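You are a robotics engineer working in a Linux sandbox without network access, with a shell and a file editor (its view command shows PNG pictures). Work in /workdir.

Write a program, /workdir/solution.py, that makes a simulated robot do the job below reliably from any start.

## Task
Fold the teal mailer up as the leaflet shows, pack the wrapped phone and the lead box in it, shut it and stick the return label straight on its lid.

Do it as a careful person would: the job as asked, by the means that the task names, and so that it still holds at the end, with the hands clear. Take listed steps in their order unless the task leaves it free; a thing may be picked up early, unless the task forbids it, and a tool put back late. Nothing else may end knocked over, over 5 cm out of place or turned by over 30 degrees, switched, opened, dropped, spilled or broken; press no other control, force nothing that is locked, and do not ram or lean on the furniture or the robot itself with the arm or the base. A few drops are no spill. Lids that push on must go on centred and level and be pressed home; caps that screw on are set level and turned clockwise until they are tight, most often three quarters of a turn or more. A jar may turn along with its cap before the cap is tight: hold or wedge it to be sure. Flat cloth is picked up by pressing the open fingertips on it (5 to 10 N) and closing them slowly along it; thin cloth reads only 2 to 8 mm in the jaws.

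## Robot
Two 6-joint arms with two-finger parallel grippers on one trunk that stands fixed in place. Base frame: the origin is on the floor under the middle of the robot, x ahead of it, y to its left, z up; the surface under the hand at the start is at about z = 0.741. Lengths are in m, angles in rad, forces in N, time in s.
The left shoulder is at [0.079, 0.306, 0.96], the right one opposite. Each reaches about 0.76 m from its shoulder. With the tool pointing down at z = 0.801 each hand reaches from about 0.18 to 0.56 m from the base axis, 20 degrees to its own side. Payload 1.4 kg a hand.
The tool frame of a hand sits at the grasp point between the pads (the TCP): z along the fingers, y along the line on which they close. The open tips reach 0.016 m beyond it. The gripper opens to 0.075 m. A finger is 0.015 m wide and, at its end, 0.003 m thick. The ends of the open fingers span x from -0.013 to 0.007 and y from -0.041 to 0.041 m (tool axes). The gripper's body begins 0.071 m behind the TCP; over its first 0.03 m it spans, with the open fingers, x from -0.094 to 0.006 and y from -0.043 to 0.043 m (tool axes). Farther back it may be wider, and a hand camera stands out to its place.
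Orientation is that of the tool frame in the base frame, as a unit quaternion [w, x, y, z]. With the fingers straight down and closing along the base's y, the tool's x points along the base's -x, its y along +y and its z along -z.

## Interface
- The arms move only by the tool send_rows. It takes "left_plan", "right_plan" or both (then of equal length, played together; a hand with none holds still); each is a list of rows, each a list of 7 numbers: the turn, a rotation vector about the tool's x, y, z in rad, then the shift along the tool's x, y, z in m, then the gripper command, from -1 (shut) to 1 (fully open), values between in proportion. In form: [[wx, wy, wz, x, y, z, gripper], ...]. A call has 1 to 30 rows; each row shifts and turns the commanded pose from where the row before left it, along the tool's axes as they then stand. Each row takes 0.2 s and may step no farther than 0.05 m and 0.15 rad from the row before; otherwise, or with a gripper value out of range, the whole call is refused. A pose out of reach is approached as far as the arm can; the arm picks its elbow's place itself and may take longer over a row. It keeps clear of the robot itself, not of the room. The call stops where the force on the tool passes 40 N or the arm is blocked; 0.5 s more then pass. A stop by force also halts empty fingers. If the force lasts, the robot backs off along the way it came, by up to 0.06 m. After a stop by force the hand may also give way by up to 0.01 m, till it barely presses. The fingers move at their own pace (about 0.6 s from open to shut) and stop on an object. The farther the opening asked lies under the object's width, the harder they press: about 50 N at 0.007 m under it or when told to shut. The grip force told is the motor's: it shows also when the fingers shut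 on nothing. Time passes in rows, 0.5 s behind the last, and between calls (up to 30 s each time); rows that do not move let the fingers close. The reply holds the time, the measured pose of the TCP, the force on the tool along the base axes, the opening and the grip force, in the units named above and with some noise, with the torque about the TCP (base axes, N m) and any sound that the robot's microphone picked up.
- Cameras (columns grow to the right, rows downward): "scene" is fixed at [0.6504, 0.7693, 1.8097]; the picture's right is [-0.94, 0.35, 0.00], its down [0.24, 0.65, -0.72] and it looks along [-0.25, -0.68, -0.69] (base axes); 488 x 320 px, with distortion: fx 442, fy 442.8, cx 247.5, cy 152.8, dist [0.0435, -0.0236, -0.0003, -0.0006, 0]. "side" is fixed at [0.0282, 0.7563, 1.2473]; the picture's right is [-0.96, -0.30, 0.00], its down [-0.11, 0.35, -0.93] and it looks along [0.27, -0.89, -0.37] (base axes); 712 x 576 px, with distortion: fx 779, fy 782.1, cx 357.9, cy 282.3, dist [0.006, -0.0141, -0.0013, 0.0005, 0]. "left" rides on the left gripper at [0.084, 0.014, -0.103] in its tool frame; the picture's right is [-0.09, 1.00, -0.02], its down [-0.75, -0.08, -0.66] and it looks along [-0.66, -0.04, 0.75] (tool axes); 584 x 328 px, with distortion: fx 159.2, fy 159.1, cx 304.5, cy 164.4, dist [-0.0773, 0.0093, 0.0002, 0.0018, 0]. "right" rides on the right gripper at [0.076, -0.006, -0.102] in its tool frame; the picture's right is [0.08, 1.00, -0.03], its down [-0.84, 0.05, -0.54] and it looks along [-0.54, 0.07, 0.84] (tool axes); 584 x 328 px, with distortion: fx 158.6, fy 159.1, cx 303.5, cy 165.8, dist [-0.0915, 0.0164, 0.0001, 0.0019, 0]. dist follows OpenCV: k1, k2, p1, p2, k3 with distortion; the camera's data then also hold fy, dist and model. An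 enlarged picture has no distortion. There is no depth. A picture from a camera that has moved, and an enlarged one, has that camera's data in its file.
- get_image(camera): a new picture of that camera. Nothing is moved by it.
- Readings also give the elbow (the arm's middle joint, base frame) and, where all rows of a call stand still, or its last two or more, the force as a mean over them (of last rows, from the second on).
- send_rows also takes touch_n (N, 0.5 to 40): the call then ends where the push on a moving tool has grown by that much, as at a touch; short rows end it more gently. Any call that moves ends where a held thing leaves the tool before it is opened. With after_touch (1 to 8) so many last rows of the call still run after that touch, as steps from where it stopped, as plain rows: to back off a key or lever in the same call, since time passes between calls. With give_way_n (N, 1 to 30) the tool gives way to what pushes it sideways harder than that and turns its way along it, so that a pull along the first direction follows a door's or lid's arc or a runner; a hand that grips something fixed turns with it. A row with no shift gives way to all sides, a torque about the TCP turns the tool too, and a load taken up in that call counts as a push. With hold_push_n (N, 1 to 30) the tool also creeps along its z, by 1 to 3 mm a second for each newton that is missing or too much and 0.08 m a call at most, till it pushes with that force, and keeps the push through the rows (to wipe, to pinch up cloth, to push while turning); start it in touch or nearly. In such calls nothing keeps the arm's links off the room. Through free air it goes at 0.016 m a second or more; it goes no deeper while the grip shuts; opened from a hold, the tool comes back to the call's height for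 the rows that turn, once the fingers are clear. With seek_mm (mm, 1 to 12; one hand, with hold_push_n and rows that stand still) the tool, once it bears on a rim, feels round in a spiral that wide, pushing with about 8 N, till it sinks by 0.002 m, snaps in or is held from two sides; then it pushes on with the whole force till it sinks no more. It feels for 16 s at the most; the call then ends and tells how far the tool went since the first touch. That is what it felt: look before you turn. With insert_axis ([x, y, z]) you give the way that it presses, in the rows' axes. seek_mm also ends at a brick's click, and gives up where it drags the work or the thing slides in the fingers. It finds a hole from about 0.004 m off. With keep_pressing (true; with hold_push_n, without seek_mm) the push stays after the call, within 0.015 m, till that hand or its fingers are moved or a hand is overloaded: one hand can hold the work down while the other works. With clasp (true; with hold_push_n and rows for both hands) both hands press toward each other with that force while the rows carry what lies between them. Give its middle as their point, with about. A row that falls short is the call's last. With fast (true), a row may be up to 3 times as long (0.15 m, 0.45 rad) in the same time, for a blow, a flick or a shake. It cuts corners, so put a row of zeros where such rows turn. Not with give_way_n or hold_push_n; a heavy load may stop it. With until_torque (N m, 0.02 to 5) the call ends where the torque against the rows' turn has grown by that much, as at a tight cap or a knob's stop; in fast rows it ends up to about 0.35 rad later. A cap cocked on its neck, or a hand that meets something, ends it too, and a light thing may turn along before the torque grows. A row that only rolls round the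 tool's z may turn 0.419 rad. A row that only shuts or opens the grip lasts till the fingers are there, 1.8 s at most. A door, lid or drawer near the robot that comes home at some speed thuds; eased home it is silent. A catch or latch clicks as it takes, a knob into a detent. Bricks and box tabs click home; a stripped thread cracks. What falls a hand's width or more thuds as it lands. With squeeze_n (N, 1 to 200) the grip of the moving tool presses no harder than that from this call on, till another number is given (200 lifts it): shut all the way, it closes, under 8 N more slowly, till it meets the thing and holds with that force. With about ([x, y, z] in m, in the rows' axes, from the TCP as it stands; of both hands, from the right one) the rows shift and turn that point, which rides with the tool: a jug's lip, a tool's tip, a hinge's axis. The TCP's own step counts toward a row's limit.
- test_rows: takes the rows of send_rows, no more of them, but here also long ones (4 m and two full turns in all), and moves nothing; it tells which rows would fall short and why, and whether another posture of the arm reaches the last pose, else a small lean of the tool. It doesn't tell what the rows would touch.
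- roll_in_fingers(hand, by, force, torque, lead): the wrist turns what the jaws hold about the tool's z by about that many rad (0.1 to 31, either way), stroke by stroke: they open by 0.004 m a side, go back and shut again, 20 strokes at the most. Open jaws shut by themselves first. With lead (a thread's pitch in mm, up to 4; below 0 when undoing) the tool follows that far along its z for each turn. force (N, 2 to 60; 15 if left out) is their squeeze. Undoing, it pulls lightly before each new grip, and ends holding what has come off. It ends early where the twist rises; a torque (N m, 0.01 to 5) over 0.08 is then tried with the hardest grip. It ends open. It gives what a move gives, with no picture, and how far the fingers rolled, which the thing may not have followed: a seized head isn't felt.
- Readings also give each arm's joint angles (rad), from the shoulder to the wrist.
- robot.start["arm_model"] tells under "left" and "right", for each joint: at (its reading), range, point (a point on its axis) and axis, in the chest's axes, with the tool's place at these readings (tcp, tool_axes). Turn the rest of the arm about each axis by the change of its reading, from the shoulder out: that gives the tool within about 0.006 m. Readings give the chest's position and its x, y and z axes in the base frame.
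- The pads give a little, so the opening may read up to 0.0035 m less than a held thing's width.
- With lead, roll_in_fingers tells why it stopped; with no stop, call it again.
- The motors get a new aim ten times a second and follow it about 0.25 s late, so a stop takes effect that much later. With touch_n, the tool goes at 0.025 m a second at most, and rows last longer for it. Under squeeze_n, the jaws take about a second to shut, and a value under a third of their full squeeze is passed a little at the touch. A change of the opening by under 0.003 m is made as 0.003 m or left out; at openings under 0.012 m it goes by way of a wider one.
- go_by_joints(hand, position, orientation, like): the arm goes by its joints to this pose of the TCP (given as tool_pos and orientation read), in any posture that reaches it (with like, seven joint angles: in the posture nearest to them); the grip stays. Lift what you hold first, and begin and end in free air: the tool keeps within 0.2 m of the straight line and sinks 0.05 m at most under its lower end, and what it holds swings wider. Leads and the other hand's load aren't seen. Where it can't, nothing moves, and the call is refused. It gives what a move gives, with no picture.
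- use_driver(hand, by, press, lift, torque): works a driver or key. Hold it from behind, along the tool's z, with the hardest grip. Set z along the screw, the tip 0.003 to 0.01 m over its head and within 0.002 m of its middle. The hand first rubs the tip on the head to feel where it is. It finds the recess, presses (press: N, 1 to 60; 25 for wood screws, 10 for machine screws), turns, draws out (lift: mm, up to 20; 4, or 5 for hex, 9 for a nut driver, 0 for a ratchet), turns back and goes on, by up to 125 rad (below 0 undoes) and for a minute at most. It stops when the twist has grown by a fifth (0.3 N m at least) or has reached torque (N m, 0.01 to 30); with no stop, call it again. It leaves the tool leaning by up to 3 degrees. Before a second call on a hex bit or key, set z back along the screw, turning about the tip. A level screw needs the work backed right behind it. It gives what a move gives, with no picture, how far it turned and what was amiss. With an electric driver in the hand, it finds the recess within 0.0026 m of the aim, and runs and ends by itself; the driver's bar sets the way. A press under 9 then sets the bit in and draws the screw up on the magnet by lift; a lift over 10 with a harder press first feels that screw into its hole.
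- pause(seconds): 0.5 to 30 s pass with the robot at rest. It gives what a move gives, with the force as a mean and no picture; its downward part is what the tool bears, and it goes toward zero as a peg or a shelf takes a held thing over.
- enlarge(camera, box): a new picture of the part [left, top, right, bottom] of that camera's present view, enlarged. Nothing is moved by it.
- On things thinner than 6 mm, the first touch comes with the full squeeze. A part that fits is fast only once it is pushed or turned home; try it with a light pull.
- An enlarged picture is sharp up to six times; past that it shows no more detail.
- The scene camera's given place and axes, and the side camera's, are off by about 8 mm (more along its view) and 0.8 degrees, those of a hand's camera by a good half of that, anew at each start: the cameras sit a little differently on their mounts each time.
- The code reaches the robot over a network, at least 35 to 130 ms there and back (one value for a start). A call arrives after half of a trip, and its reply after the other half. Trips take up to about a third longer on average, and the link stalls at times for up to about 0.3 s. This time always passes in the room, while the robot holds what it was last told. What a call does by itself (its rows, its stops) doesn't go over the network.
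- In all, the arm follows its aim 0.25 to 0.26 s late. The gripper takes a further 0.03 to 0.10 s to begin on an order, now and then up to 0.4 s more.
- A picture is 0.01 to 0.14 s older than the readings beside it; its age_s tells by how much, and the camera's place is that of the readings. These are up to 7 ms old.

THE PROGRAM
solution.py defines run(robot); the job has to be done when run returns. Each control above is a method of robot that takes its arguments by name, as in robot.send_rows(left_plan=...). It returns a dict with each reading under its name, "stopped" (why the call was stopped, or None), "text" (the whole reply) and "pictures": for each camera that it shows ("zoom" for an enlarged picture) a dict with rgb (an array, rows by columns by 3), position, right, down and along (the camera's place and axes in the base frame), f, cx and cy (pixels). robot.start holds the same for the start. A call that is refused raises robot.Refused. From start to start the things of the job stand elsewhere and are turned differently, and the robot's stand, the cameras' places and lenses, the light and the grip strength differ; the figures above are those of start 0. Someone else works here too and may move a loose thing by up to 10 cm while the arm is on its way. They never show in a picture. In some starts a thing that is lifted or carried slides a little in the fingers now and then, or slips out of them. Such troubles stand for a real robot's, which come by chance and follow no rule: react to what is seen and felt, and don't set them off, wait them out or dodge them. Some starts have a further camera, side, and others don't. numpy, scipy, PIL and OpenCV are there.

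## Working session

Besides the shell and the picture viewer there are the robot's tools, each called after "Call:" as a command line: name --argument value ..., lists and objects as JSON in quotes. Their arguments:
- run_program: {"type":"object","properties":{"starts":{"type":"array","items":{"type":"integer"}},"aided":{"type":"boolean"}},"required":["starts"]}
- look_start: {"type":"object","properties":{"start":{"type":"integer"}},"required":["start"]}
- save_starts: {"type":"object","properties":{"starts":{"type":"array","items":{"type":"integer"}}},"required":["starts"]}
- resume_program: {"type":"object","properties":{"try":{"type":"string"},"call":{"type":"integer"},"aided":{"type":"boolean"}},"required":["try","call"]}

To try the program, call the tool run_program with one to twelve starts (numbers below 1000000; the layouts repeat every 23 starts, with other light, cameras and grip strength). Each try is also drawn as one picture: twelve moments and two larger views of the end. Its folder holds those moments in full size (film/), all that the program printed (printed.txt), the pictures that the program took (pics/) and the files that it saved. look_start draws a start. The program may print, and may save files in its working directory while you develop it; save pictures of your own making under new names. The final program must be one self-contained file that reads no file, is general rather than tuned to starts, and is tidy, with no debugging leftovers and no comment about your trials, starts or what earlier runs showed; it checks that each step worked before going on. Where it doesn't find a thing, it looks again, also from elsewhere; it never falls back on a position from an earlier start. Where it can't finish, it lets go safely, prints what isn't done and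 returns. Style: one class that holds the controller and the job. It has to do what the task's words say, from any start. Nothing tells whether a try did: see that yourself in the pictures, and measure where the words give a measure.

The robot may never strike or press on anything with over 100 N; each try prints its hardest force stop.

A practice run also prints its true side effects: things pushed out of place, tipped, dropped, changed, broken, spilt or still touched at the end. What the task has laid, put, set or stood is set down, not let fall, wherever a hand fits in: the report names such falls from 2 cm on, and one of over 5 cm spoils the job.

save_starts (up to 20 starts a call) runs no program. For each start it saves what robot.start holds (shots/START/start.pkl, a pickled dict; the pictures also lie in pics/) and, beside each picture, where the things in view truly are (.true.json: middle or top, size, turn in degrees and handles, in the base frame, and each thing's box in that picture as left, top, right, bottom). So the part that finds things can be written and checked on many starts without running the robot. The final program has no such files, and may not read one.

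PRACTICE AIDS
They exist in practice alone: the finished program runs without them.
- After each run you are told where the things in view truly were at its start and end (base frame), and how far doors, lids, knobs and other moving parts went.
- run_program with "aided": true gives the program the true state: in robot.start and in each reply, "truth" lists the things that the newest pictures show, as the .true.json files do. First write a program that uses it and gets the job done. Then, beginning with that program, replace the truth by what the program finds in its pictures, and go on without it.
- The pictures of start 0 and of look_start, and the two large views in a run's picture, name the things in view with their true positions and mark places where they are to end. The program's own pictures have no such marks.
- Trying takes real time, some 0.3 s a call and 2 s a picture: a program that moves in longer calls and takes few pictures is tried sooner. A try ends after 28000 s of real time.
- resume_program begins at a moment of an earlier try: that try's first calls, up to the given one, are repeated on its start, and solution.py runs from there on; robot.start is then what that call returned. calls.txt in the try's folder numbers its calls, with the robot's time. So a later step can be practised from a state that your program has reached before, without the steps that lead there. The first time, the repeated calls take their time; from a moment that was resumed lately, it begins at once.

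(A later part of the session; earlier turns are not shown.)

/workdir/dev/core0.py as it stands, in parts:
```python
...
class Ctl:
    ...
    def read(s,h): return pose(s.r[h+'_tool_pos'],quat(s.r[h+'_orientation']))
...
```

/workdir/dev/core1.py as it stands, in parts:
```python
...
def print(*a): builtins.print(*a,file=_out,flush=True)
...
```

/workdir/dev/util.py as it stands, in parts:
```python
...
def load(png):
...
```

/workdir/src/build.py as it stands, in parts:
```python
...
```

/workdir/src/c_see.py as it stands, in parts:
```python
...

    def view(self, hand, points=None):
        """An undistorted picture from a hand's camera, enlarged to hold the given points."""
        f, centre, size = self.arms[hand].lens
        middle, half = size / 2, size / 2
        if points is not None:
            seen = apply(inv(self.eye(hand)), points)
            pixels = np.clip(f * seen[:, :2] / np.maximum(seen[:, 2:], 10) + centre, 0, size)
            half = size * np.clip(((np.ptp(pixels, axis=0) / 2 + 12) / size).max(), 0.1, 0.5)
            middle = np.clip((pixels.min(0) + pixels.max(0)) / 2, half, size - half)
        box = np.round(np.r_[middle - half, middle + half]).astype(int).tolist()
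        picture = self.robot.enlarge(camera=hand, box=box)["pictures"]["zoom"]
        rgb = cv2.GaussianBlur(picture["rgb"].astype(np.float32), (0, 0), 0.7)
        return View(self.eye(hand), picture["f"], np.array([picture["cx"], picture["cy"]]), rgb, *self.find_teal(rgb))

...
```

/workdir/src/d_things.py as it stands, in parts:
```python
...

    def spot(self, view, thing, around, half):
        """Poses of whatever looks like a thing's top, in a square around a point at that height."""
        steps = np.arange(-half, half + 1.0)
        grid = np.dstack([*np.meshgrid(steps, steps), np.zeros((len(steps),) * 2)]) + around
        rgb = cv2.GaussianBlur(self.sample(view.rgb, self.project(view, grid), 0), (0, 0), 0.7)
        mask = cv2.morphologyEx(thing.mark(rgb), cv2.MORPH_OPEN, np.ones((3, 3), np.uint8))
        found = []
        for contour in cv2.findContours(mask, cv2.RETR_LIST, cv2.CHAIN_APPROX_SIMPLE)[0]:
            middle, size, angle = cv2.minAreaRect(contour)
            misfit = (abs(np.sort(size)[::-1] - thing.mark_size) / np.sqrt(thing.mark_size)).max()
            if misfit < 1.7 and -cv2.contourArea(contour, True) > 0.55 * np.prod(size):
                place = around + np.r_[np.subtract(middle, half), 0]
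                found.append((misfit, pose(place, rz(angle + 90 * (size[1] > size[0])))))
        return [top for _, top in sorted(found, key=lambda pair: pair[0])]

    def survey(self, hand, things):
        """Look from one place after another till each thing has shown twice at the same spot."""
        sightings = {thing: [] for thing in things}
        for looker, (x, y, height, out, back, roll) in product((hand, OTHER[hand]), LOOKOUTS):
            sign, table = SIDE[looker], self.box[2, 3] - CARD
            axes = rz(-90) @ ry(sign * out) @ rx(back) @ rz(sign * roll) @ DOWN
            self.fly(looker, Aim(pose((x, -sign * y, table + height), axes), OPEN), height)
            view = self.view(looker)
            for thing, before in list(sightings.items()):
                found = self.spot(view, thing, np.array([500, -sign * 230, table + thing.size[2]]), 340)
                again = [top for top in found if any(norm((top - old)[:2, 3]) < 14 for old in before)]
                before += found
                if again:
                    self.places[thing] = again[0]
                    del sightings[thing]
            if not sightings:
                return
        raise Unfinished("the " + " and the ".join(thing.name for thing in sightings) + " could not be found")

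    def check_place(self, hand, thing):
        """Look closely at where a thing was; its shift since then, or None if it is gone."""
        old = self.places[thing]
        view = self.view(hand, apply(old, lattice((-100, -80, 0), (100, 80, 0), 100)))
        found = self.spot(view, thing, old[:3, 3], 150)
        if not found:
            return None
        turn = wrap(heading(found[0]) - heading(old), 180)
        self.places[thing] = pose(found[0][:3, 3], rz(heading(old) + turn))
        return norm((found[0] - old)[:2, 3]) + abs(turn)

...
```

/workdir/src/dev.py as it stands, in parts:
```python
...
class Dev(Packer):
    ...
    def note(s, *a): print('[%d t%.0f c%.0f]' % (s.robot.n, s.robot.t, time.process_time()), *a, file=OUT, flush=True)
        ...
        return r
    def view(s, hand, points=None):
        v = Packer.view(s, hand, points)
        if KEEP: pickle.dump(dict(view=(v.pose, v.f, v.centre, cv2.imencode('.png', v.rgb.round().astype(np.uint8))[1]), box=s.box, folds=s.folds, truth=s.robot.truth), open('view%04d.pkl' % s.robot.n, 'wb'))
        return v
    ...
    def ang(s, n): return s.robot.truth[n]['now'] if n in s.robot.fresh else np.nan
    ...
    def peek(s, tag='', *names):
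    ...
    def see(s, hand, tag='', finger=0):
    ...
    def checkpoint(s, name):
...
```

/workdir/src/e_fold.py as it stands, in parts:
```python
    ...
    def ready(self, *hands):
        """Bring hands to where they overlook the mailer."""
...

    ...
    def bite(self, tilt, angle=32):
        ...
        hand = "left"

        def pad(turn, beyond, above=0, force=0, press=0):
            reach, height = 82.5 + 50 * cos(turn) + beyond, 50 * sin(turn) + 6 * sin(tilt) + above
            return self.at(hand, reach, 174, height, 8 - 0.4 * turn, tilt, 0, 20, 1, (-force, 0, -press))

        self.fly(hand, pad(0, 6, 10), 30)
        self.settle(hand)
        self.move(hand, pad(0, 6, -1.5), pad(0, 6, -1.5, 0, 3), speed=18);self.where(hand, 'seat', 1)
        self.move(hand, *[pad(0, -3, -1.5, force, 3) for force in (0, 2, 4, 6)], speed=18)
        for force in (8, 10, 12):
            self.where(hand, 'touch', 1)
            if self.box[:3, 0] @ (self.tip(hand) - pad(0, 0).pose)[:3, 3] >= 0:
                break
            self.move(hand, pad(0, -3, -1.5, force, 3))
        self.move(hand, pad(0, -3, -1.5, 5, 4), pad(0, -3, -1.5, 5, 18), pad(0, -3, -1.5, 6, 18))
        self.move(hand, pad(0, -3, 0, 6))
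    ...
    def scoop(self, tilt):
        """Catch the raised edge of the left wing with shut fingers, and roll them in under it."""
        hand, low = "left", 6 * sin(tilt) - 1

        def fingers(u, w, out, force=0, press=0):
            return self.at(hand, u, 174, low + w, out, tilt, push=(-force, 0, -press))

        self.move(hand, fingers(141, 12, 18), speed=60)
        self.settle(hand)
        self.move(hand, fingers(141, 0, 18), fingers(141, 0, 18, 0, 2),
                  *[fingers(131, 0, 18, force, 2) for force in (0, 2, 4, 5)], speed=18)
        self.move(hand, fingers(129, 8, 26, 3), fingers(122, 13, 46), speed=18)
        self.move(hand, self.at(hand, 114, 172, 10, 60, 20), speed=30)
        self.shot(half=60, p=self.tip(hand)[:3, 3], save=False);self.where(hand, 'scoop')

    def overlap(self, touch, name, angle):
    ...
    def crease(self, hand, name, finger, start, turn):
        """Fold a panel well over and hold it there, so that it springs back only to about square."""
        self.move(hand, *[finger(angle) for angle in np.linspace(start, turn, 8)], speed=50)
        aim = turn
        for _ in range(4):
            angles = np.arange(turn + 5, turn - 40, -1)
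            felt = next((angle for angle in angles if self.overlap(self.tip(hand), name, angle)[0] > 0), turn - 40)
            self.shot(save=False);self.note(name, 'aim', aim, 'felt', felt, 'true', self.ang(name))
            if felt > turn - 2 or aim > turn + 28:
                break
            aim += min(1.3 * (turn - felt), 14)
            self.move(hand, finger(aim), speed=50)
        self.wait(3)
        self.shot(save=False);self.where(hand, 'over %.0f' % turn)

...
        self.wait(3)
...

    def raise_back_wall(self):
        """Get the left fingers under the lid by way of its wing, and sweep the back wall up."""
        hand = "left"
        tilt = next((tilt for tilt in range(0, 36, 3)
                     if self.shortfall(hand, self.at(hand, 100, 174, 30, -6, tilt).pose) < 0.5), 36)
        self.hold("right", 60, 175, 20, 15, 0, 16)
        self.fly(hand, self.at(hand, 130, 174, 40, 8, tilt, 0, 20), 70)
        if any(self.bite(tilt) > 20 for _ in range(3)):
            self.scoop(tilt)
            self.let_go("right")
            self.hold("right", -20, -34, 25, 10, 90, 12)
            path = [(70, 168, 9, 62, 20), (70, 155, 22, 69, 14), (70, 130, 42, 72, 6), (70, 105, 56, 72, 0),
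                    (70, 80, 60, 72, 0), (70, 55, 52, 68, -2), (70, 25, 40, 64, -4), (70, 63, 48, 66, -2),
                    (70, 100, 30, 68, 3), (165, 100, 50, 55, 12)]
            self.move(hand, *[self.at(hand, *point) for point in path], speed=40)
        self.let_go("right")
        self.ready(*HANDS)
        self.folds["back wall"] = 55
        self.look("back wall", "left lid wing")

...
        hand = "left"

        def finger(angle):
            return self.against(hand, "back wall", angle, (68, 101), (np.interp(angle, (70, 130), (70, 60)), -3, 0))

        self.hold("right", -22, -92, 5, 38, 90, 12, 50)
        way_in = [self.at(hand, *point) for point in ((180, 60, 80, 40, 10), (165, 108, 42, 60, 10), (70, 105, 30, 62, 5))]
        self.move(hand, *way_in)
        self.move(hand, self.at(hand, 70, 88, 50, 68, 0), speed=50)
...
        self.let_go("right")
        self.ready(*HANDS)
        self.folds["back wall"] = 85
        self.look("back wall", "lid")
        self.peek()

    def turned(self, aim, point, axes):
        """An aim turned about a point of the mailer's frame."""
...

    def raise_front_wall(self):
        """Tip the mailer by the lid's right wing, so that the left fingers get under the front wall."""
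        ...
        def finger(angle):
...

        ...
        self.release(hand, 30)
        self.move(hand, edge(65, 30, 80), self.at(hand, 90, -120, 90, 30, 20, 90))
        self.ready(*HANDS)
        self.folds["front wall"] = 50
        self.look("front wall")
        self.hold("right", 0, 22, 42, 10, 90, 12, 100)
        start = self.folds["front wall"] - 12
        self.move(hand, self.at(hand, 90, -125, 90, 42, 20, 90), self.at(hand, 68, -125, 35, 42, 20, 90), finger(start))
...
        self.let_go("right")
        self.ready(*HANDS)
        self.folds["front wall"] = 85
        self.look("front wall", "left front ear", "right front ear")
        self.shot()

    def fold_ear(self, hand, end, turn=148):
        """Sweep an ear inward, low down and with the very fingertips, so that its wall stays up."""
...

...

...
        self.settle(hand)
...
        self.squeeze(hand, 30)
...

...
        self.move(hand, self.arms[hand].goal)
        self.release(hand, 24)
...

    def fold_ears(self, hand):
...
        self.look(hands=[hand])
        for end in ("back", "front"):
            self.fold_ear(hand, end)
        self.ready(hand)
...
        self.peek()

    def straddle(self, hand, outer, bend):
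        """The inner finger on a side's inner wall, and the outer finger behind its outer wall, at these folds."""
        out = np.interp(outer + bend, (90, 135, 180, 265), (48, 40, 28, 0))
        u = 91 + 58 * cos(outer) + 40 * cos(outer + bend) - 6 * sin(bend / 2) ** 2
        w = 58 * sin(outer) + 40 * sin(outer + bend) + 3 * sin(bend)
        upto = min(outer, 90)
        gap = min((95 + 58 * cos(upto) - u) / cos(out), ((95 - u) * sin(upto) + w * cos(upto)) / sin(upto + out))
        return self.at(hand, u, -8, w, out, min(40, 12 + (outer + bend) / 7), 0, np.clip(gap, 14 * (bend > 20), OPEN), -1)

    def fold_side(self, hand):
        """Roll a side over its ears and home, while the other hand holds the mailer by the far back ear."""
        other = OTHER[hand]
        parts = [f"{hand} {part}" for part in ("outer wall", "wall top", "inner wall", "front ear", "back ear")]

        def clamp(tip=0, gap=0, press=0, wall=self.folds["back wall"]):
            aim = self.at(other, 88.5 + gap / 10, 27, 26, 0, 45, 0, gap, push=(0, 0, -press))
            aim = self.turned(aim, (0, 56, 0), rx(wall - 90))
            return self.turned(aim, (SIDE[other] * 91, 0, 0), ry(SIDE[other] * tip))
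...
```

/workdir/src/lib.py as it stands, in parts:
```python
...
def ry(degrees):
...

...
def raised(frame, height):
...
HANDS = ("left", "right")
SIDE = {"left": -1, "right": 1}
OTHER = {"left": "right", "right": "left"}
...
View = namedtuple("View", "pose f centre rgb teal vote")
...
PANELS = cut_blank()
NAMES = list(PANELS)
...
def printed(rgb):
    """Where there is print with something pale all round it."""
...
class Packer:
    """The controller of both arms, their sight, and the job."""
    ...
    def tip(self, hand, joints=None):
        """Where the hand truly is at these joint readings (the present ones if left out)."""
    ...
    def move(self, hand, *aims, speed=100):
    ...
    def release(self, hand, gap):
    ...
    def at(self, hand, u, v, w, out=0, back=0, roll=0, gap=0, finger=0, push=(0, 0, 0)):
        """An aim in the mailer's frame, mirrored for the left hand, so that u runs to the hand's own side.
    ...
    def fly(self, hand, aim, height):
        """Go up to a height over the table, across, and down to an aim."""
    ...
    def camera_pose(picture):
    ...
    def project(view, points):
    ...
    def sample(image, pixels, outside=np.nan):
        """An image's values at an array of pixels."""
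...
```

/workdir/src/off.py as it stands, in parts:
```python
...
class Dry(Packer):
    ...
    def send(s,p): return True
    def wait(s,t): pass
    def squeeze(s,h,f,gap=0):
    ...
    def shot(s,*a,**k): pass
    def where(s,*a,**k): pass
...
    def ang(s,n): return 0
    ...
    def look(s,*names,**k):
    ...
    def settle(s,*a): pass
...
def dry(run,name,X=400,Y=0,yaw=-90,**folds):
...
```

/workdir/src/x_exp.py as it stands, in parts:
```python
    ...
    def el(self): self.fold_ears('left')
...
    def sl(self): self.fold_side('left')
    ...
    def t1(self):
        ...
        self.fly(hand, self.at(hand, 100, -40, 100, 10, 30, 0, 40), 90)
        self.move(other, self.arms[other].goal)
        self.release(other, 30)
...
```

```bash
cd /workdir/src; python3 - <<'E'
s=open('e_fold.py').read()
a=s.index('    def raise_back_wall(')
s=s[:a]+'''    def press_wall(self, hand, name, finger, start, force):
        """Fold a wall over till its ears bear on the sides, and press it on from there."""
        self.move(hand, *[finger(angle) for angle in np.linspace(start, 160, 7)], speed=50)
        push = self.box[:3, :3] @ (0, -0.4 * force * PANELS[name].outward[1], -force)
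        self.move(hand, finger(160)._replace(push=push))
        self.wait(3)
        self.shot();self.where(hand, 'pressed %.0f' % force)
        self.move(hand, finger(160), *[finger(angle) for angle in (135, 110, 85, 70)], speed=70)

'''+s[a:]
s=s.replace('''            for point in path:
                self.move(hand, self.at(hand, *point), speed=40)
                if point[2]>20: self.shot(save=point[2]>43);self.where(hand)
''','''            self.move(hand, *[self.at(hand, *point) for point in path], speed=40)
''')
s=s.replace("self.shot(half=60, p=self.tip(hand)[:3, 3]);self.where(hand, 'scoop')","self.shot(half=60, p=self.tip(hand)[:3, 3], save=False);self.where(hand, 'scoop')")
s=s.replace("        self.shot(half=60, p=self.tip(hand)[:3, 3], save=False);self.where(hand, 'scoop')\n        self.move","        self.move")
s=s.replace("def crease_back_wall(self, turn=150):","def crease_back_wall(self, force=7):")
s=s.replace('''        self.crease(hand, "back wall", finger, 85, turn)
        self.shot()
        self.move(hand, *[finger(angle) for angle in (135, 110, 85)], *way_in[::-1], speed=70)
''','''        self.press_wall(hand, "back wall", finger, 85, force)
        self.move(hand, *way_in[::-1])
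''')
s=s.replace('''        self.crease(hand, "front wall", finger, start, 154)
        self.move(hand, *[finger(angle) for angle in range(140, 50, -20)], speed=60)
''','''        self.press_wall(hand, "front wall", finger, start, 4)
''')
a=s.index('    def fold_ears(');b=s.index('    def straddle(')
s=s[:a]+'''    def wall_grip(self, hand, gap=0, press=0, tip=0, height=3):
        """An aim with the front wall between the fingers, one of which stands on the base; tipped to that side."""
        aim = self.at(hand, 68, -56 - gap / 12, height, 10, 1.5, 90, gap, push=(0, 0, -press))
        return self.turned(aim, (SIDE[hand] * 91, 0, 0), ry(SIDE[hand] * tip))

    def take_front_wall(self, hand):
        self.fly(hand, self.wall_grip(hand, 40, height=25), 80)
        self.move(hand, self.wall_grip(hand, 13, height=6), speed=50)
        self.settle(hand)
        self.squeeze(hand, 3)
        self.move(hand, self.wall_grip(hand), self.wall_grip(hand, press=8), speed=20)
        self.squeeze(hand, 30)
        self.folds["front wall"] = 88
        self.see(hand, 'took')

    def leave_front_wall(self, hand):
        self.move(hand, self.arms[hand].goal)
        self.release(hand, 24)
        self.move(hand, raised(self.arms[hand].goal, 80))

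    def fold_ears(self, hand):
        self.take_front_wall(OTHER[hand])
        self.look(hands=[hand])
        for end in ("back", "front"):
            self.fold_ear(hand, end)
        self.ready(hand)
        self.look(f"{hand} back ear", f"{hand} front ear", hands=[hand])
        self.peek()

'''+s[b:]
open('e_fold.py','w').write(s)
s=open('x_exp.py').read()
s=s.replace("def er(self): self.fold_ears('right')","def er(self): self.fold_ears('right');self.leave_front_wall('left');self.ready('left');self.look()")
open('x_exp.py','w').write(s)
s=open('off.py').read().replace("snap=report=things=peek=where","snap=report=things=peek=see=checkpoint=where");open('off.py','w').write(s)
E
./build.py crease_back_wall,raise_front_wall,er,el 070,071 d2; ../dev/T <<'E'
j=dry('070_start21','d2',428,60,-90,bw=86,lW=18);j.lim=4;j.ready(*HANDS);j.raise_front_wall()
print('ears');j.folds.update({n:0 for n in NAMES if 'ear' in n});j.fold_ears('right');j.leave_front_wall('left');j.ready('left');j.fold_ears('left')
E
```

```text
070_start21 call 192
071_start5 call 189
  r [114  58 126] f/rW-1 
  r [114  58 126] f/rW1 
  r [ 0 22 22] table32 
  r [ 0 22  2] table12 f/b-0 
  l [ 68 -71  43] 76 f/fw1 [ 64. 110.]
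  l [ 68 -39  41] 118 f/fw2 [73. 98.]
  l [ 68 -22  29] 146 table32 OTHER24 [ 73. 100.]
  l [ 68 -16  19] 160 table22 OTHER22 [ 73. 101.]
  l [ 68 -45  43] 110 f/fw2 [73. 98.]
  l [ 68 -63  44] 85 f/fw1 [ 64. 105.]
  l [ 68 -77  42] 70 f/fw0 [ 64. 111.]
  r [ 0 22  2] table12 f/b-0 
  r [ 0 22 22] table32 
ears
  l [ 68 -56   3] f/fw-9 
  r [122  88  24] -15 f/rbe0 [139.  93.]
  r [131  66  21] 8 f/rbe1 [140.  91.]
  r [102  18  15] 78 table31 f/rbe1 [133.  68.]
  r [84 17 15] 101 table29 f/rbe1 [135.  67.]
  r [68 22 14] 125 table26 f/rW2 [125.  72.]
  r [57 31 13] 148 table22 f/rW-1 [127.  72.]
  r [67 22 14] 126 table26 f/rW2 [125.  72.]
  r [82 17 14] 104 table29 f/rbe1 [135.  67.]
  r [99 18 15] 82 table31 f/rbe1 [134.  68.]
  r [114  25  16] 60 table32 [132.  69.]
  r [126 -82  15] -15 f/rfe1 [140.  88.]
  r [131 -59  14] 8 f/rfe0 [138.  80.]
  r [127 -39  14] 32 table31 f/rfe1 [133.  72.]
  r [116 -25  13] 55 table29 f/rfe1 [135.  71.]
  r [ 85 -16  13] 101 table30 [124.  69.]
  r [ 58 -29  12] 148 table30 f/rfe2 [128.  68.]
  r [ 70 -20  13] 126 table30 [126.  68.]
  r [ 97 -17  13] 82 table29 f/rfe1 [123.  69.]
  l [ 68 -56   3] f/fw-9 
  r [ 68 -56   3] f/fw-9 
  l [122  88  24] -15 f/lbe0 [139.  93.]
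  l [131  66  21] 8 f/lbe2 [140.  91.]
  l [128  43  18] 32 f/lbe1 [139.  82.]
  l [117  28  16] 55 f/lbe2 [131.  69.]
  l [102  18  15] 78 table31 [133.  68.]
  l [84 17 15] 101 table29 f/lbe2 [135.  67.]
  l [68 22 14] 125 table26 f/lbe2 f/lW-9 b/lW-2 [125.  72.]
  l [57 31 13] 148 table22 f/lW-9 b/lW-4 [127.  72.]
  l [67 22 14] 126 table26 f/lbe2 f/lW-9 b/lW-2 [125.  72.]
  l [82 17 14] 104 table29 f/lbe2 b/lW3 [135.  67.]
  l [99 18 15] 82 table31 [134.  68.]
  l [114  25  16] 60 table32 [132.  69.]
  l [126 -82  15] -15 f/lfe1 [140.  88.]
  l [127 -39  14] 32 table31 f/lfe1 [133.  72.]
  l [116 -25  13] 55 table29 f/lfe1 [135.  71.]
  l [ 85 -16  13] 101 table30 f/lfe1 [124.  69.]
  l [ 71 -20  13] 125 table30 f/lfe2 b/lW2 [126.  68.]
  l [ 58 -29  12] 148 table30 f/lfe2 [128.  68.]
  l [ 70 -20  13] 126 table30 f/lfe2 b/lW1 [126.  68.]
  l [ 83 -16  13] 104 table30 f/lfe1 [124.  69.]
  l [ 97 -17  13] 82 table29 f/lfe1 [123.  69.]
```

Call:
resume_program --try "070_start21" --call 192 --aided true

```text
start 21: the program ran to its end; ended at 514 s after 125 calls; force stops 0; side effects: mailer front is still touched; picture: runs/072_start21/film.png
truly, at the start (base frame, m): teal mailer middle [0.448, -0.014, 0.731], turned -89.0 degrees; wrapped phone middle [0.748, 0.244, 0.739], turned 77.0 degrees; teal mailer inside top [0.452, -0.014, 0.732], turned -89.0 degrees; lead box middle [0.568, 0.214, 0.74], turned 52.0 degrees; return label middle [0.58, -0.275, 0.805], turned -62.0 degrees; teal mailer right front ear middle [0.367, -0.128, 0.731], turned to -0.0 degrees (shut 90.0, open 0.0); teal mailer front wall middle [0.364, -0.015, 0.731], turned to 0.0 degrees (shut 90.0, open 0.0); teal mailer right outer wall middle [0.45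, -0.134, 0.731], turned to -0.0 degrees (shut 90.0, open 0.0); teal mailer right wall top middle [0.451, -0.165, 0.731], turned to 0.0 degrees (shut 90.0, open 0.0); teal mailer right inner wall middle [0.451, -0.196, 0.731], turned to 0.0 degrees (shut 90.0, open 0.0); teal mailer left front ear middle [0.363, 0.098, 0.731], turned to -0.0 degrees (shut 90.0, open 0.0); teal mailer right back ear middle [0.533, -0.126, 0.731], turned to 0.0 degrees (shut 90.0, open 0.0); teal mailer back wall middle [0.533, -0.013, 0.731], turned to -0.0 degrees (shut 90.0, open 0.0); teal mailer left outer wall middle [0.446, 0.106, 0.731], turned to -0.0 degrees (shut 90.0, open 0.0); teal mailer left wall top middle [0.446, 0.137, 0.731], turned to 0.0 degrees (shut 90.0, open 0.0); teal mailer left back ear middle [0.53, 0.1, 0.731], turned to 0.0 degrees (shut 90.0, open 0.0)
truly, at the end (base frame, m): teal mailer middle [0.441, 0.053, 0.731], turned -93.0 degrees; wrapped phone middle [0.481, 0.369, 0.739], turned -90.0 degrees; teal mailer inside top [0.445, 0.053, 0.732], turned -93.0 degrees; lead box middle [0.378, 0.368, 0.74], turned -89.0 degrees; return label middle [0.58, -0.275, 0.805], turned -62.0 degrees; teal mailer right front ear middle [0.405, -0.037, 0.759], turned to 82.2 degrees (shut 90.0, open 0.0); teal mailer front wall middle [0.385, 0.056, 0.76], turned to 88.3 degrees (shut 90.0, open 0.0); teal mailer right outer wall middle [0.436, -0.067, 0.731], turned to 0.0 degrees (shut 90.0, open 0.0); teal mailer right wall top middle [0.435, -0.098, 0.731], turned to 1.0 degrees (shut 90.0, open 0.0); teal mailer right back ear middle [0.478, -0.04, 0.765], turned to 83.3 degrees (shut 90.0, open 0.0); teal mailer right inner wall middle [0.433, -0.129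, 0.732], turned to 1.0 degrees (shut 90.0, open 0.0); teal mailer back wall middle [0.506, 0.05, 0.759], turned to 71.9 degrees (shut 90.0, open 0.0); teal mailer left front ear middle [0.413, 0.146, 0.759], turned to 84.2 degrees (shut 90.0, open 0.0); teal mailer left inner wall middle [0.45, 0.235, 0.733], turned to 0.5 degrees (shut 90.0, open 0.0); teal mailer left wall top middle [0.448, 0.204, 0.731], turned to 1.2 degrees (shut 90.0, open 0.0); teal mailer right lid wing middle [0.528, -0.055, 0.84], turned to -0.8 degrees (shut 90.0, open 0.0)
truly, parts that move: teal mailer right front ear turns from 90 (shut) to 0 (open) degrees: -0 at the start, -62.3 to 144.5 on the way, 82.2 at the end; teal mailer front wall turns from 90 (shut) to 0 (open) degrees: 0 at the start, 0 to 158.5 on the way, 88.3 at the end; teal mailer right outer wall turns from 90 (shut) to 0 (open) degrees: -0 at the start, -0 to 5.6 on the way, 0 at the end; teal mailer right wall top turns from 90 (shut) to 0 (open) degrees: 0 at the start, 0 to 2.9 on the way, 1 at the end; teal mailer right inner wall turns from 90 (shut) to 0 (open) degrees: 0 at the start, 0 to 2.6 on the way, 1 at the end; teal mailer left front ear turns from 90 (shut) to 0 (open) degrees: -0 at the start, -57.6 to 145.6 on the way, 84.2 at the end; teal mailer right back ear turns from 90 (shut) to 0 (open) degrees: 0 at the start, -4.5 to 145.1 on the way, 83.3 at the end; teal mailer back wall turns from 90 (shut) to 0 (open) degrees: -0 at the start, -0.1 to 147.8 on the way, 71.9 at the end
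```

Call:
resume_program --try "071_start5" --call 189 --aided true

```text
start 5: the program ran to its end; ended at 507 s after 127 calls; force stops 0; side effects: mailer front is still touched; picture: runs/073_start5/film.png
truly, at the start (base frame, m): teal mailer middle [0.491, 0.044, 0.747], turned -100.0 degrees; wrapped phone middle [0.649, 0.201, 0.756], turned -59.0 degrees; teal mailer inside top [0.495, 0.043, 0.748], turned -100.0 degrees; lead box middle [0.503, 0.232, 0.758], turned 179.0 degrees; return label middle [0.56, -0.257, 0.821], turned -119.0 degrees; teal mailer right front ear middle [0.39, -0.053, 0.748], turned to -0.0 degrees (shut 90.0, open 0.0); teal mailer right inner wall middle [0.46, -0.136, 0.747], turned to -0.0 degrees (shut 90.0, open 0.0); teal mailer right wall top middle [0.465, -0.105, 0.747], turned to -0.0 degrees (shut 90.0, open 0.0); teal mailer right outer wall middle [0.471, -0.074, 0.747], turned to -0.0 degrees (shut 90.0, open 0.0); teal mailer front wall middle [0.408, 0.058, 0.747], turned to 0.0 degrees (shut 90.0, open 0.0); teal mailer right back ear middle [0.554, -0.082, 0.747], turned to 0.0 degrees (shut 90.0, open 0.0); teal mailer back wall middle [0.575, 0.029, 0.747], turned to -0.0 degrees (shut 90.0, open 0.0); teal mailer left front ear middle [0.428, 0.169, 0.747], turned to -0.0 degrees (shut 90.0, open 0.0); label feeder middle [0.593, -0.275, 0.784], turned -119.0 degrees; teal mailer right lid wing middle [0.641, -0.088, 0.748], turned to 0.0 degrees (shut 90.0, open 0.0); teal mailer left outer wall middle [0.512, 0.162, 0.747], turned to -0.0 degrees (shut 90.0, open 0.0)
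truly, at the end (base frame, m): teal mailer middle [0.441, 0.049, 0.748], turned -93.0 degrees; wrapped phone middle [0.518, 0.361, 0.755], turned -89.0 degrees; teal mailer inside top [0.445, 0.049, 0.749], turned -93.0 degrees; lead box middle [0.416, 0.368, 0.756], turned -89.0 degrees; return label middle [0.56, -0.257, 0.821], turned -119.0 degrees; teal mailer right front ear middle [0.403, -0.04, 0.775], turned to 85.0 degrees (shut 90.0, open 0.0); teal mailer front wall middle [0.384, 0.052, 0.776], turned to 88.8 degrees (shut 90.0, open 0.0); teal mailer right outer wall middle [0.434, -0.071, 0.748], turned to 0.2 degrees (shut 90.0, open 0.0); teal mailer right wall top middle [0.432, -0.102, 0.748], turned to 0.8 degrees (shut 90.0, open 0.0); teal mailer right back ear middle [0.477, -0.044, 0.782], turned to 85.5 degrees (shut 90.0, open 0.0); teal mailer right inner wall middle [0.43, -0.133, 0.749], turned to 0.9 degrees (shut 90.0, open 0.0); teal mailer back wall middle [0.506, 0.045, 0.775], turned to 70.2 degrees (shut 90.0, open 0.0); teal mailer left front ear middle [0.414, 0.14, 0.775], turned to 88.6 degrees (shut 90.0, open 0.0); teal mailer right lid wing middle [0.529, -0.061, 0.855], turned to -0.9 degrees (shut 90.0, open 0.0); teal mailer left inner wall middle [0.451, 0.231, 0.749], turned to 0.1 degrees (shut 90.0, open 0.0); teal mailer left wall top middle [0.45, 0.2, 0.748], turned to 1.2 degrees (shut 90.0, open 0.0)
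truly, parts that move: teal mailer right front ear turns from 90 (shut) to 0 (open) degrees: -0 at the start, -27.7 to 147.9 on the way, 85 at the end; teal mailer right inner wall turns from 90 (shut) to 0 (open) degrees: -0 at the start, -0 to 2.6 on the way, 0.9 at the end; teal mailer right wall top turns from 90 (shut) to 0 (open) degrees: -0 at the start, -0 to 3 on the way, 0.8 at the end; teal mailer right outer wall turns from 90 (shut) to 0 (open) degrees: -0 at the start, -0 to 6.5 on the way, 0.2 at the end; teal mailer front wall turns from 90 (shut) to 0 (open) degrees: 0 at the start, 0 to 150.1 on the way, 88.8 at the end; teal mailer right back ear turns from 90 (shut) to 0 (open) degrees: 0 at the start, -5.7 to 147.8 on the way, 85.5 at the end; teal mailer back wall turns from 90 (shut) to 0 (open) degrees: -0 at the start, -0.1 to 147.3 on the way, 70.2 at the end; teal mailer left front ear turns from 90 (shut) to 0 (open) degrees: -0 at the start, -27.7 to 153 on the way, 88.6 at the end
```

```bash
cd /workdir; rm -f view/a.png; dev/L 60 7 220 '07[23]'
```

```text
# 072_start21
[200 t311 c1] pressed 7 l (68.5,28.6,24.3) miss (1,13,5) rot 3 F (1,4,12) gap 0.0 bw=146 lbe=-14 lW=20
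[207 t325 c2] look 500 0.80 [427.  59.] -92.4 err [-1.  1.] 0.6 tilt 0 bw=81 lW=20(20) rbe=0(-4)
[211 t325 c2]  (1,2,0) yaw -1 tilt 0 lW=20 rbe=-4
[212 t328 c2] == checkpoint crease_back_wall call 212
[231 t370 c3] look 399 0.65 [438.  55.] -92.8 err [-1.  1.] 0.2 tilt 0 fw=51 bw=80 l=2 lW=21(20) rwt=2(1)
[238 t390 c3] pressed 4 l (64.9,-31.6,15.6) miss (-3,-15,-4) rot 5 F (3,-8,11) gap 0.0 fw=158 bw=80 lfe=-58 rfe=-62 rbe=-4
[244 t402 c5] look 543 0.72 [440.  55.] -92.8 err [0. 0.] 0.2 tilt 0 fw=94 bw=79 l=2 lfe=-30(-29) lW=21(20) rfe=-32(-32)
[246 t405 c5] == checkpoint raise_front_wall call 246
[257 t418 c5]  (0,1,0) yaw -0 tilt 0 fw=89 bw=80 lfe=-29 lW=20 rfe=-32
[257 t418 c5] took l (71.9,-56.9,2.0) miss (4,-1,-1) rot 1 F (3,-4,9) gap 1.4
[258 t418 c5] look 176 0.50 [442.  54.] -93.1 err [ 1. -0.] -0.1 tilt 0 fw=88(89) bw=79(80) lfe=-30(-29) lW=23(20) rfe=-32(-32) rwt=2
[261 t427 c5] right back ear aim 148 felt 144 true 138.5
[263 t428 c5] right back ear aim 153.2 felt 149 true 145.1
[265 t431 c5] over 148 r (56.9,35.1,15.0) miss (3,-1,0) rot 0 F (2,-3,2) gap 0.0 fw=89 bw=72 lfe=-29 rfe=-32 rbe=145
[270 t443 c6] right front ear aim 148 felt 147 true 144.4
[272 t447 c6] over 148 r (60.2,-29.7,9.7) miss (2,-1,-2) rot 1 F (-0,1,-1) gap 0.0 fw=89 bw=65 lfe=-29 rfe=144 rbe=83
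[276 t454 c6] look 210 0.51 [442.  55.] -93.1 err [1. 1.] -0.1 tilt 0 fw=88(89) bw=66(65) lfe=-30(-29) lW=22(20) rfe=79(82) rbe=83
[278 t454 c6]  (1,-1,0) yaw 0 tilt 0 fw=89 bw=65 lfe=-29 lW=20 rfe=82
[284 t462 c7] look 482 0.60 [442.  56.] -92.9 err [-1.  1.] 0.1 tilt 0 fw=87 bw=66 lfe=-29(-29) lW=17(20) rfe=81(82) rbe=82(83)
[285 t464 c7] == checkpoint er call 285
[295 t476 c7]  (2,-1,0) yaw -0 tilt 0 fw=88 bw=65 lfe=-29 rfe=82 rbe=83
[295 t476 c7] took r (69.6,-57.4,2.1) miss (2,-1,-1) rot 0 F (2,-1,6) gap 1.4
[296 t476 c7] look 196 0.52 [441.  56.] -92.4 err [0. 2.] 0.6 tilt 0 fw=87(88) bw=66(65) lfe=-29(-29) lW=17 rfe=78(82) rbe=109(83)
[299 t485 c7] left back ear aim 148 felt 148 true 153.0
[301 t488 c7] over 148 l (55.7,37.0,13.5) miss (-0,-1,-6) rot 1 F (-0,-1,2) gap 0.0 fw=88 bw=72 lfe=-29 lbe=154 lW=19 rfe=82 rbe=83
[306 t500 c7] left front ear aim 148 felt 146 true 144.2
[308 t502 c7] left front ear aim 150.6 felt 147 true 145.5
[310 t505 c7] over 148 l (56.9,-28.0,8.7) miss (0,3,-4) rot 1 F (0,2,-2) gap 0.0 fw=88 bw=72 lfe=146 lbe=88 rfe=82 rbe=83
[314 t512 c8] look 221 0.51 [440.  55.] -92.3 err [0. 1.] 0.7 tilt 0 fw=87(88) bw=73(72) lfe=81(84) lbe=87 lW=17 rfe=79(82) rbe=112(83)
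[316 t512 c8]  (1,0,0) yaw -1 tilt 0 fw=88 bw=72 lfe=84 rfe=82 rbe=83
[317 t514 c8] == checkpoint el call 317
# 073_start5
[197 t297 c1] pressed 7 l (68.1,26.7,20.6) miss (0,11,1) rot 2 F (1,4,11) gap 0.0 bw=146 lbe=-16 lW=20
[204 t311 c2] look 496 0.81 [429.  61.] -91.4 err [-2.  1.] 0.6 tilt 0 bw=83 lW=18(20) rbe=0(-6)
[208 t311 c2]  (1,2,1) yaw -1 tilt 0 lW=20 rbe=-6
[209 t314 c2] == checkpoint crease_back_wall call 209
[228 t358 c3] look 410 0.64 [438.  56.] -92.1 err [1. 1.] -0.1 tilt 0 fw=51 bw=79 l=4 lW=24(20) rbe=0(-6)
[235 t378 c3] pressed 4 l (66.4,-34.2,15.5) miss (-2,-18,-4) rot 5 F (3,-9,12) gap 0.0 fw=150 bw=80 lfe=-28 lbe=-4 rfe=-28 rbe=-6
[241 t390 c5] look 562 0.74 [438.  57.] -92.1 err [0. 1.] -0.1 tilt 0 fw=84 bw=80 l=2 lfe=-12(-11) lbe=0(-4) lW=23(20) rfe=-10(-11)
[243 t394 c5] == checkpoint raise_front_wall call 243
[253 t406 c5]  (1,-2,1) yaw 0 tilt 0 fw=89 bw=80 lfe=-11 lbe=-4 lW=20 rfe=-11
[253 t406 c5] took l (68.7,-57.1,2.2) miss (1,-1,-1) rot 0 F (1,-2,6) gap 1.4
[254 t406 c6] look 219 0.58 [437.  56.] -91.9 err [1. 0.] 0.1 tilt 0 fw=87(89) bw=79(80) l=3(1) lfe=-11(-11) lbe=0(-4) lW=23(20) rfe=-11(-11)
[257 t415 c6] right back ear aim 148 felt 145 true 143.1
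[259 t416 c6] right back ear aim 151.9 felt 149 true 147.8
[261 t420 c6] over 148 r (55.3,33.9,11.3) miss (1,-2,-4) rot 1 F (2,-3,2) gap 0.0 fw=89 bw=74 lfe=-11 rfe=-11 rbe=148
[266 t432 c6] right front ear aim 148 felt 148 true 147.9
[268 t435 c6] over 148 r (59.0,-30.4,8.8) miss (1,-1,-4) rot 1 F (-0,2,-2) gap 0.0 fw=89 bw=67 lfe=-11 rfe=148 rbe=86
[272 t442 c7] look 215 0.52 [439.  57.] -92.2 err [3. 1.] -0.2 tilt 0 fw=87(89) bw=67(67) lfe=-11(-11) lbe=0(-4) lW=22(20) rfe=80(85) rbe=90
[274 t442 c7]  (1,-3,1) yaw 0 tilt 0 fw=89 bw=67 lfe=-11 lbe=-4 lW=20 rfe=85
[280 t452 c8] look 472 0.58 [437.  57.] -91.8 err [1. 1.] 0.2 tilt 0 fw=87 bw=68 lfe=-9(-11) lW=19(20) rfe=83(85) rbe=85(86)
[281 t453 c8] == checkpoint er call 281
[292 t467 c8]  (1,-0,0) yaw -1 tilt 0 fw=89 bw=67 lfe=-11 rfe=85 rbe=86
[292 t467 c8] took r (65.9,-57.4,4.8) miss (-2,-1,2) rot 0 F (2,-3,8) gap 1.2
[293 t467 c8] look 233 0.59 [439.  56.] -92.4 err [2. 0.] 0.6 tilt 0 fw=87(89) bw=68(67) lfe=-11(-11) lW=19 rfe=75(85) rbe=113(86)
[296 t476 c8] left back ear aim 148 felt 145 true 143.6
[298 t477 c8] left back ear aim 151.9 felt 151 true 148.3
[300 t481 c8] over 148 l (56.4,41.3,18.7) miss (2,2,0) rot 1 F (0,-4,1) gap 0.0 fw=89 bw=70 lfe=-11 lbe=148 lW=20 rfe=85 rbe=86
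[305 t493 c8] left front ear aim 148 felt 144 true 146.8
[307 t494 c8] left front ear aim 153.2 felt 151 true 153.0
[309 t498 c8] over 148 l (57.6,-31.7,8.9) miss (2,0,-3) rot 1 F (1,4,-3) gap 0.0 fw=89 bw=70 lfe=153 lbe=86 rfe=85 rbe=86
[313 t505 c9] look 224 0.52 [440.  54.] -93.1 err [ 1. -0.] -0.1 tilt 0 fw=91(89) bw=70(70) lfe=85(89) lbe=85 lW=19 rfe=82(85) rbe=114(86)
[315 t505 c9]  (-0,-1,1) yaw 0 tilt 0 fw=89 bw=70 lfe=89 rfe=85 rbe=86
[316 t507 c9] == checkpoint el call 316
```

View /workdir/view/a.png

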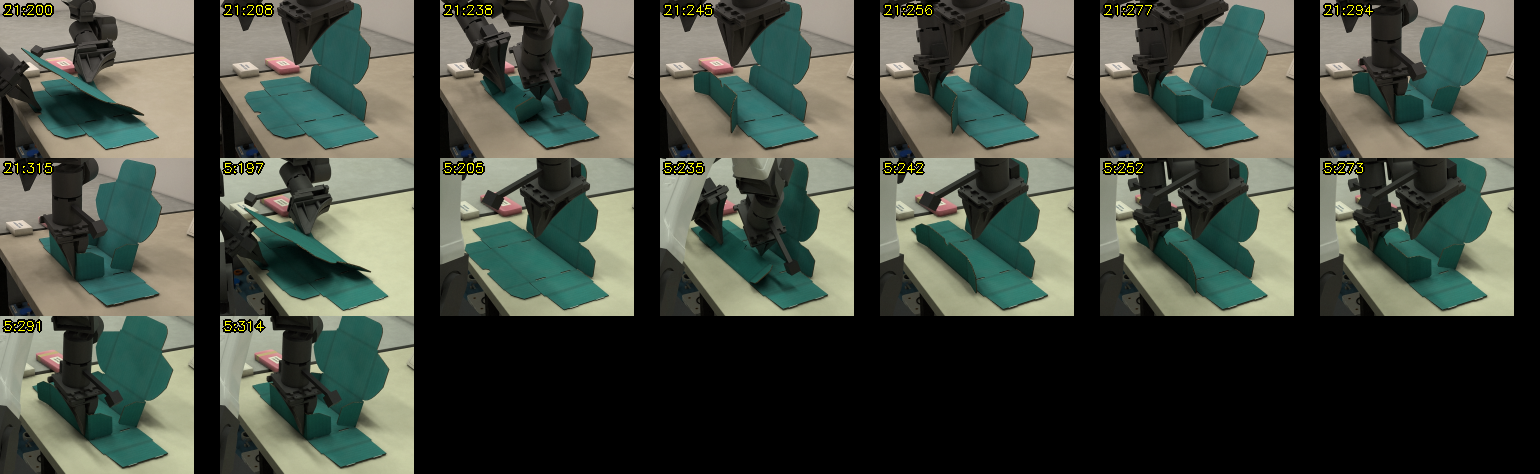

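```bash
cd /workdir; ls runs/067_start0/pics | tail -40 | tr '\n' ' '; dev/T <<'E'
import json
j=job('067_start0','fail');fs=sorted(glob.glob('/workdir/runs/067_start0/pics/*zoom*.png'))[-12:-6]
R=[];M=[]
for f in fs:
    d=json.load(open(f[:-4]+'.json'));rgb=cv2.GaussianBlur(cv2.imread(f)[...,::-1].astype(np.float32),(0,0),.7)
    v=View(j.camera_pose(d),d['f'],np.array([d['cx'],d['cy']]),rgb,0,0)
    st=np.arange(-110,111.);g=np.dstack([*np.meshgrid(st,st),np.zeros((221,221))])+(380,76,762)
    o=cv2.GaussianBlur(j.sample(rgb,j.project(v,g),0),(0,0),.7);R.append(o[...,::-1].astype(np.uint8));M.append(np.dstack([printed(o)*255]*3))
cv2.imwrite('/workdir/view/a.png',np.vstack([np.hstack(R),np.hstack(M)]))
E
```

```text
046_zoom.json 046_zoom.png 049_zoom.json 049_zoom.png 051_zoom.json 051_zoom.png 053_zoom.json 053_zoom.png 056_zoom.json 056_zoom.png 058_zoom.json 058_zoom.png 060_zoom.json 060_zoom.png 063_zoom.json 063_zoom.png 068_zoom.json 068_zoom.png 070_zoom.json 070_zoom.png 073_zoom.json 073_zoom.png 075_zoom.json 075_zoom.png 078_zoom.json 078_zoom.png 080_zoom.json 080_zoom.png 082_zoom.json 082_zoom.png 085_zoom.json 085_zoom.png 087_zoom.json 087_zoom.png 090_zoom.json 090_zoom.png 092_zoom.json 092_zoom.png 095_zoom.json 095_zoom.png 
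```

View /workdir/view/a.png

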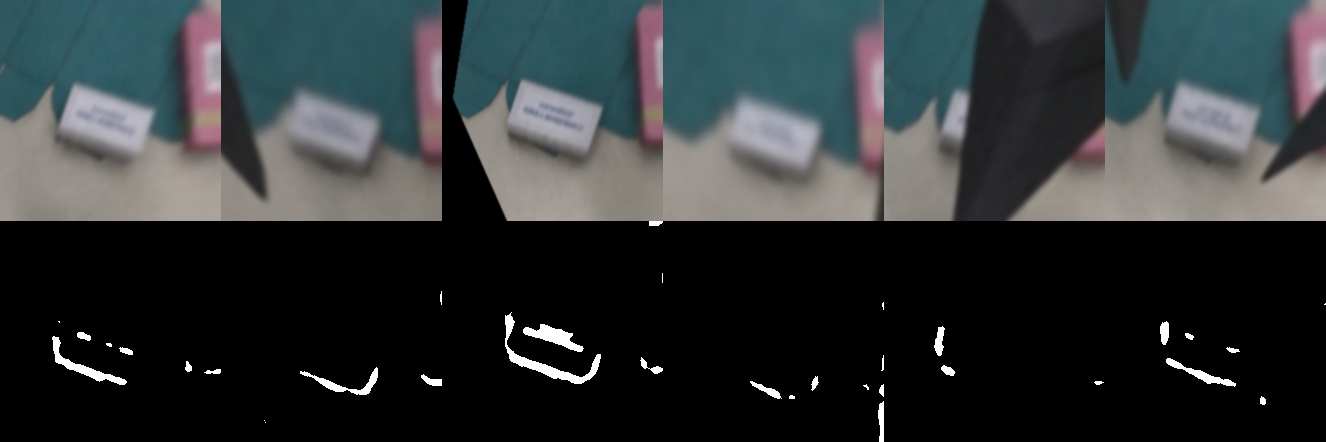

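```bash
cd /workdir/src; python3 - <<'E'
s=open('c_see.py').read()
s=s.replace('''    def view(self, hand, points=None):
        """An undistorted picture from a hand's camera, enlarged to hold the given points."""
        f, centre, size = self.arms[hand].lens
        middle, half = size / 2, size / 2
''','''    def view(self, hand, points=None, corner=None):
        """An undistorted picture from a hand's camera, enlarged to hold the given points or one corner."""
        f, centre, size = self.arms[hand].lens
        middle, half = size / 2, size / 2
        if corner is not None:
            middle, half = size * (0.5 + 0.24 * np.array(corner)), 0.26 * size
''')
open('c_see.py','w').write(s)
s=open('dev.py').read()
s=s.replace("def view(s, hand, points=None):\n        v = Packer.view(s, hand, points)","def view(s, hand, points=None, corner=None):\n        v = Packer.view(s, hand, points, corner)")
open('dev.py','w').write(s)
s=open('d_things.py').read()
s=s.replace("def spot(self, view, thing","def spot(self, views, thing")
s=s.replace('''        rgb = cv2.GaussianBlur(self.sample(view.rgb, self.project(view, grid), 0), (0, 0), 0.7)
''','''        rgb = np.max([self.sample(view.rgb, self.project(view, grid), 0) for view in views], axis=0)
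        rgb = cv2.GaussianBlur(rgb, (0, 0), 0.7)
''')
s=s.replace('''            view = self.view(looker)
''','''            views = [self.view(looker, corner=corner) for corner in product((-1, 1), repeat=2)]
''').replace("self.spot(view, thing, np.array","self.spot(views, thing, np.array").replace("self.spot(view, thing, old","self.spot([view], thing, old")
open('d_things.py','w').write(s)
s=open('e_fold.py').read()
s=s.replace("(0, -0.4 * force *","(0, -0.55 * force *").replace("def crease_back_wall(self, force=7)","def crease_back_wall(self, force=11)")
s=s.replace('''angle, (68, 101), (np.interp''','''angle, (68, np.interp(angle, (85, 160), (103, 110))), (np.interp''')
s=s.replace('''"front wall", finger, start, 4)''','''"front wall", finger, start, 1)''')
s=s.replace("self.shot();self.where(hand, 'pressed","self.shot(save=False);self.where(hand, 'pressed")
s=s.replace("            self.shot(save=False);self.note(name, 'aim', aim, 'felt', felt, 'true', self.ang(name))\n","")
s=s.replace("        self.see(hand, 'took')\n","").replace('''        self.look("back wall", "lid")
        self.peek()
''','''        self.look("back wall", "lid")
''').replace('''hands=[hand])
        self.peek()
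''','''hands=[hand])
''').replace('''"right front ear")
        self.shot()
''','''"right front ear")
''')
s=s.replace(";self.where(hand, 'seat', 1)","")
a=s.index('    def fold_side(')
s=s[:a]+'''    def right_back_wall(self):
        """Push the back wall upright again after its ears have been folded."""
        hand = "left"
        way_in = [self.at(hand, *point) for point in ((180, 60, 80, 40, 10), (165, 95, 45, 60, 10), (70, 92, 40, 62, 5))]
        self.move(hand, *way_in)
        self.move(hand, self.at(hand, 70, 47, 47, 64, 0), speed=40)
        self.wait(4)
        self.shot(save=False);self.where(hand, 'nudge')
        self.move(hand, *way_in[::-1])
        self.ready(hand)
        self.folds["back wall"] = 87
        self.look("back wall", hands=[hand])

    def fold_side(self, hand):
        """Roll a side over its ears and home, while the other hand holds the front wall."""
        other = OTHER[hand]
        parts = [f"{hand} {part}" for part in ("outer wall", "wall top", "inner wall", "front ear", "back ear")]
        self.move(other, self.wall_grip(other, press=1, tip=11), speed=30)
        self.fly(hand, self.at(hand, 222, -8, 30, 35, 15, 0), 110)
        self.move(hand, self.at(hand, 186, -8, 18, 45, 15, 0), speed=50)
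        self.peek('tipped')
        self.move(other, self.wall_grip(other, press=1), self.wall_grip(other, press=10), speed=30)
        self.move(hand, *[self.straddle(hand, outer, 14) for outer in (25, 40, 55, 70, 80)], speed=35)
        self.move(hand, *[self.straddle(hand, 92, bend) for bend in (15, 35, 55, 75, 90)], speed=35)
        self.wait(0.5);self.see(hand, 'bent', -1);self.checkpoint('bent' + hand[0])
        self.lock_side(hand)
        self.folds.update(dict.fromkeys(parts, 88))
        self.ready(hand)
        self.peek('end')
        self.look(hands=[hand])

    def lock_side(self, hand):
        down = np.array([0, 0, -1.0])
        for bend in (112, 135, 155):
            self.move(hand, self.straddle(hand, 90, bend)._replace(push=2 * down), speed=35)
        self.see(hand, '155', -1)
        self.move(hand, self.at(hand, 91, -4, 26, 0, 38, 0, 13), speed=20)
        self.squeeze(hand, 6)
        self.wait(1);self.see(hand, 'pinch')
        self.move(hand, self.at(hand, 91, 0, 18, 0, 38, 0, push=12 * down), speed=10)
        self.see(hand, 'down')
        self.move(hand, self.at(hand, 91, -4, 18, 0, 38, 0))
        self.release(hand, 13)
        self.move(hand, self.at(hand, 91, -4, 22, 0, 38, 0, 50))
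        self.fly(hand, self.at(hand, 100, -40, 100, 10, 30, 0, 60), 90)
'''
open('e_fold.py','w').write(s)
E
./build.py calibrate,c1,d1,raise_back_wall,d2,crease_back_wall,raise_front_wall,er,el,right_back_wall,sl
```

```text
(no output)
```

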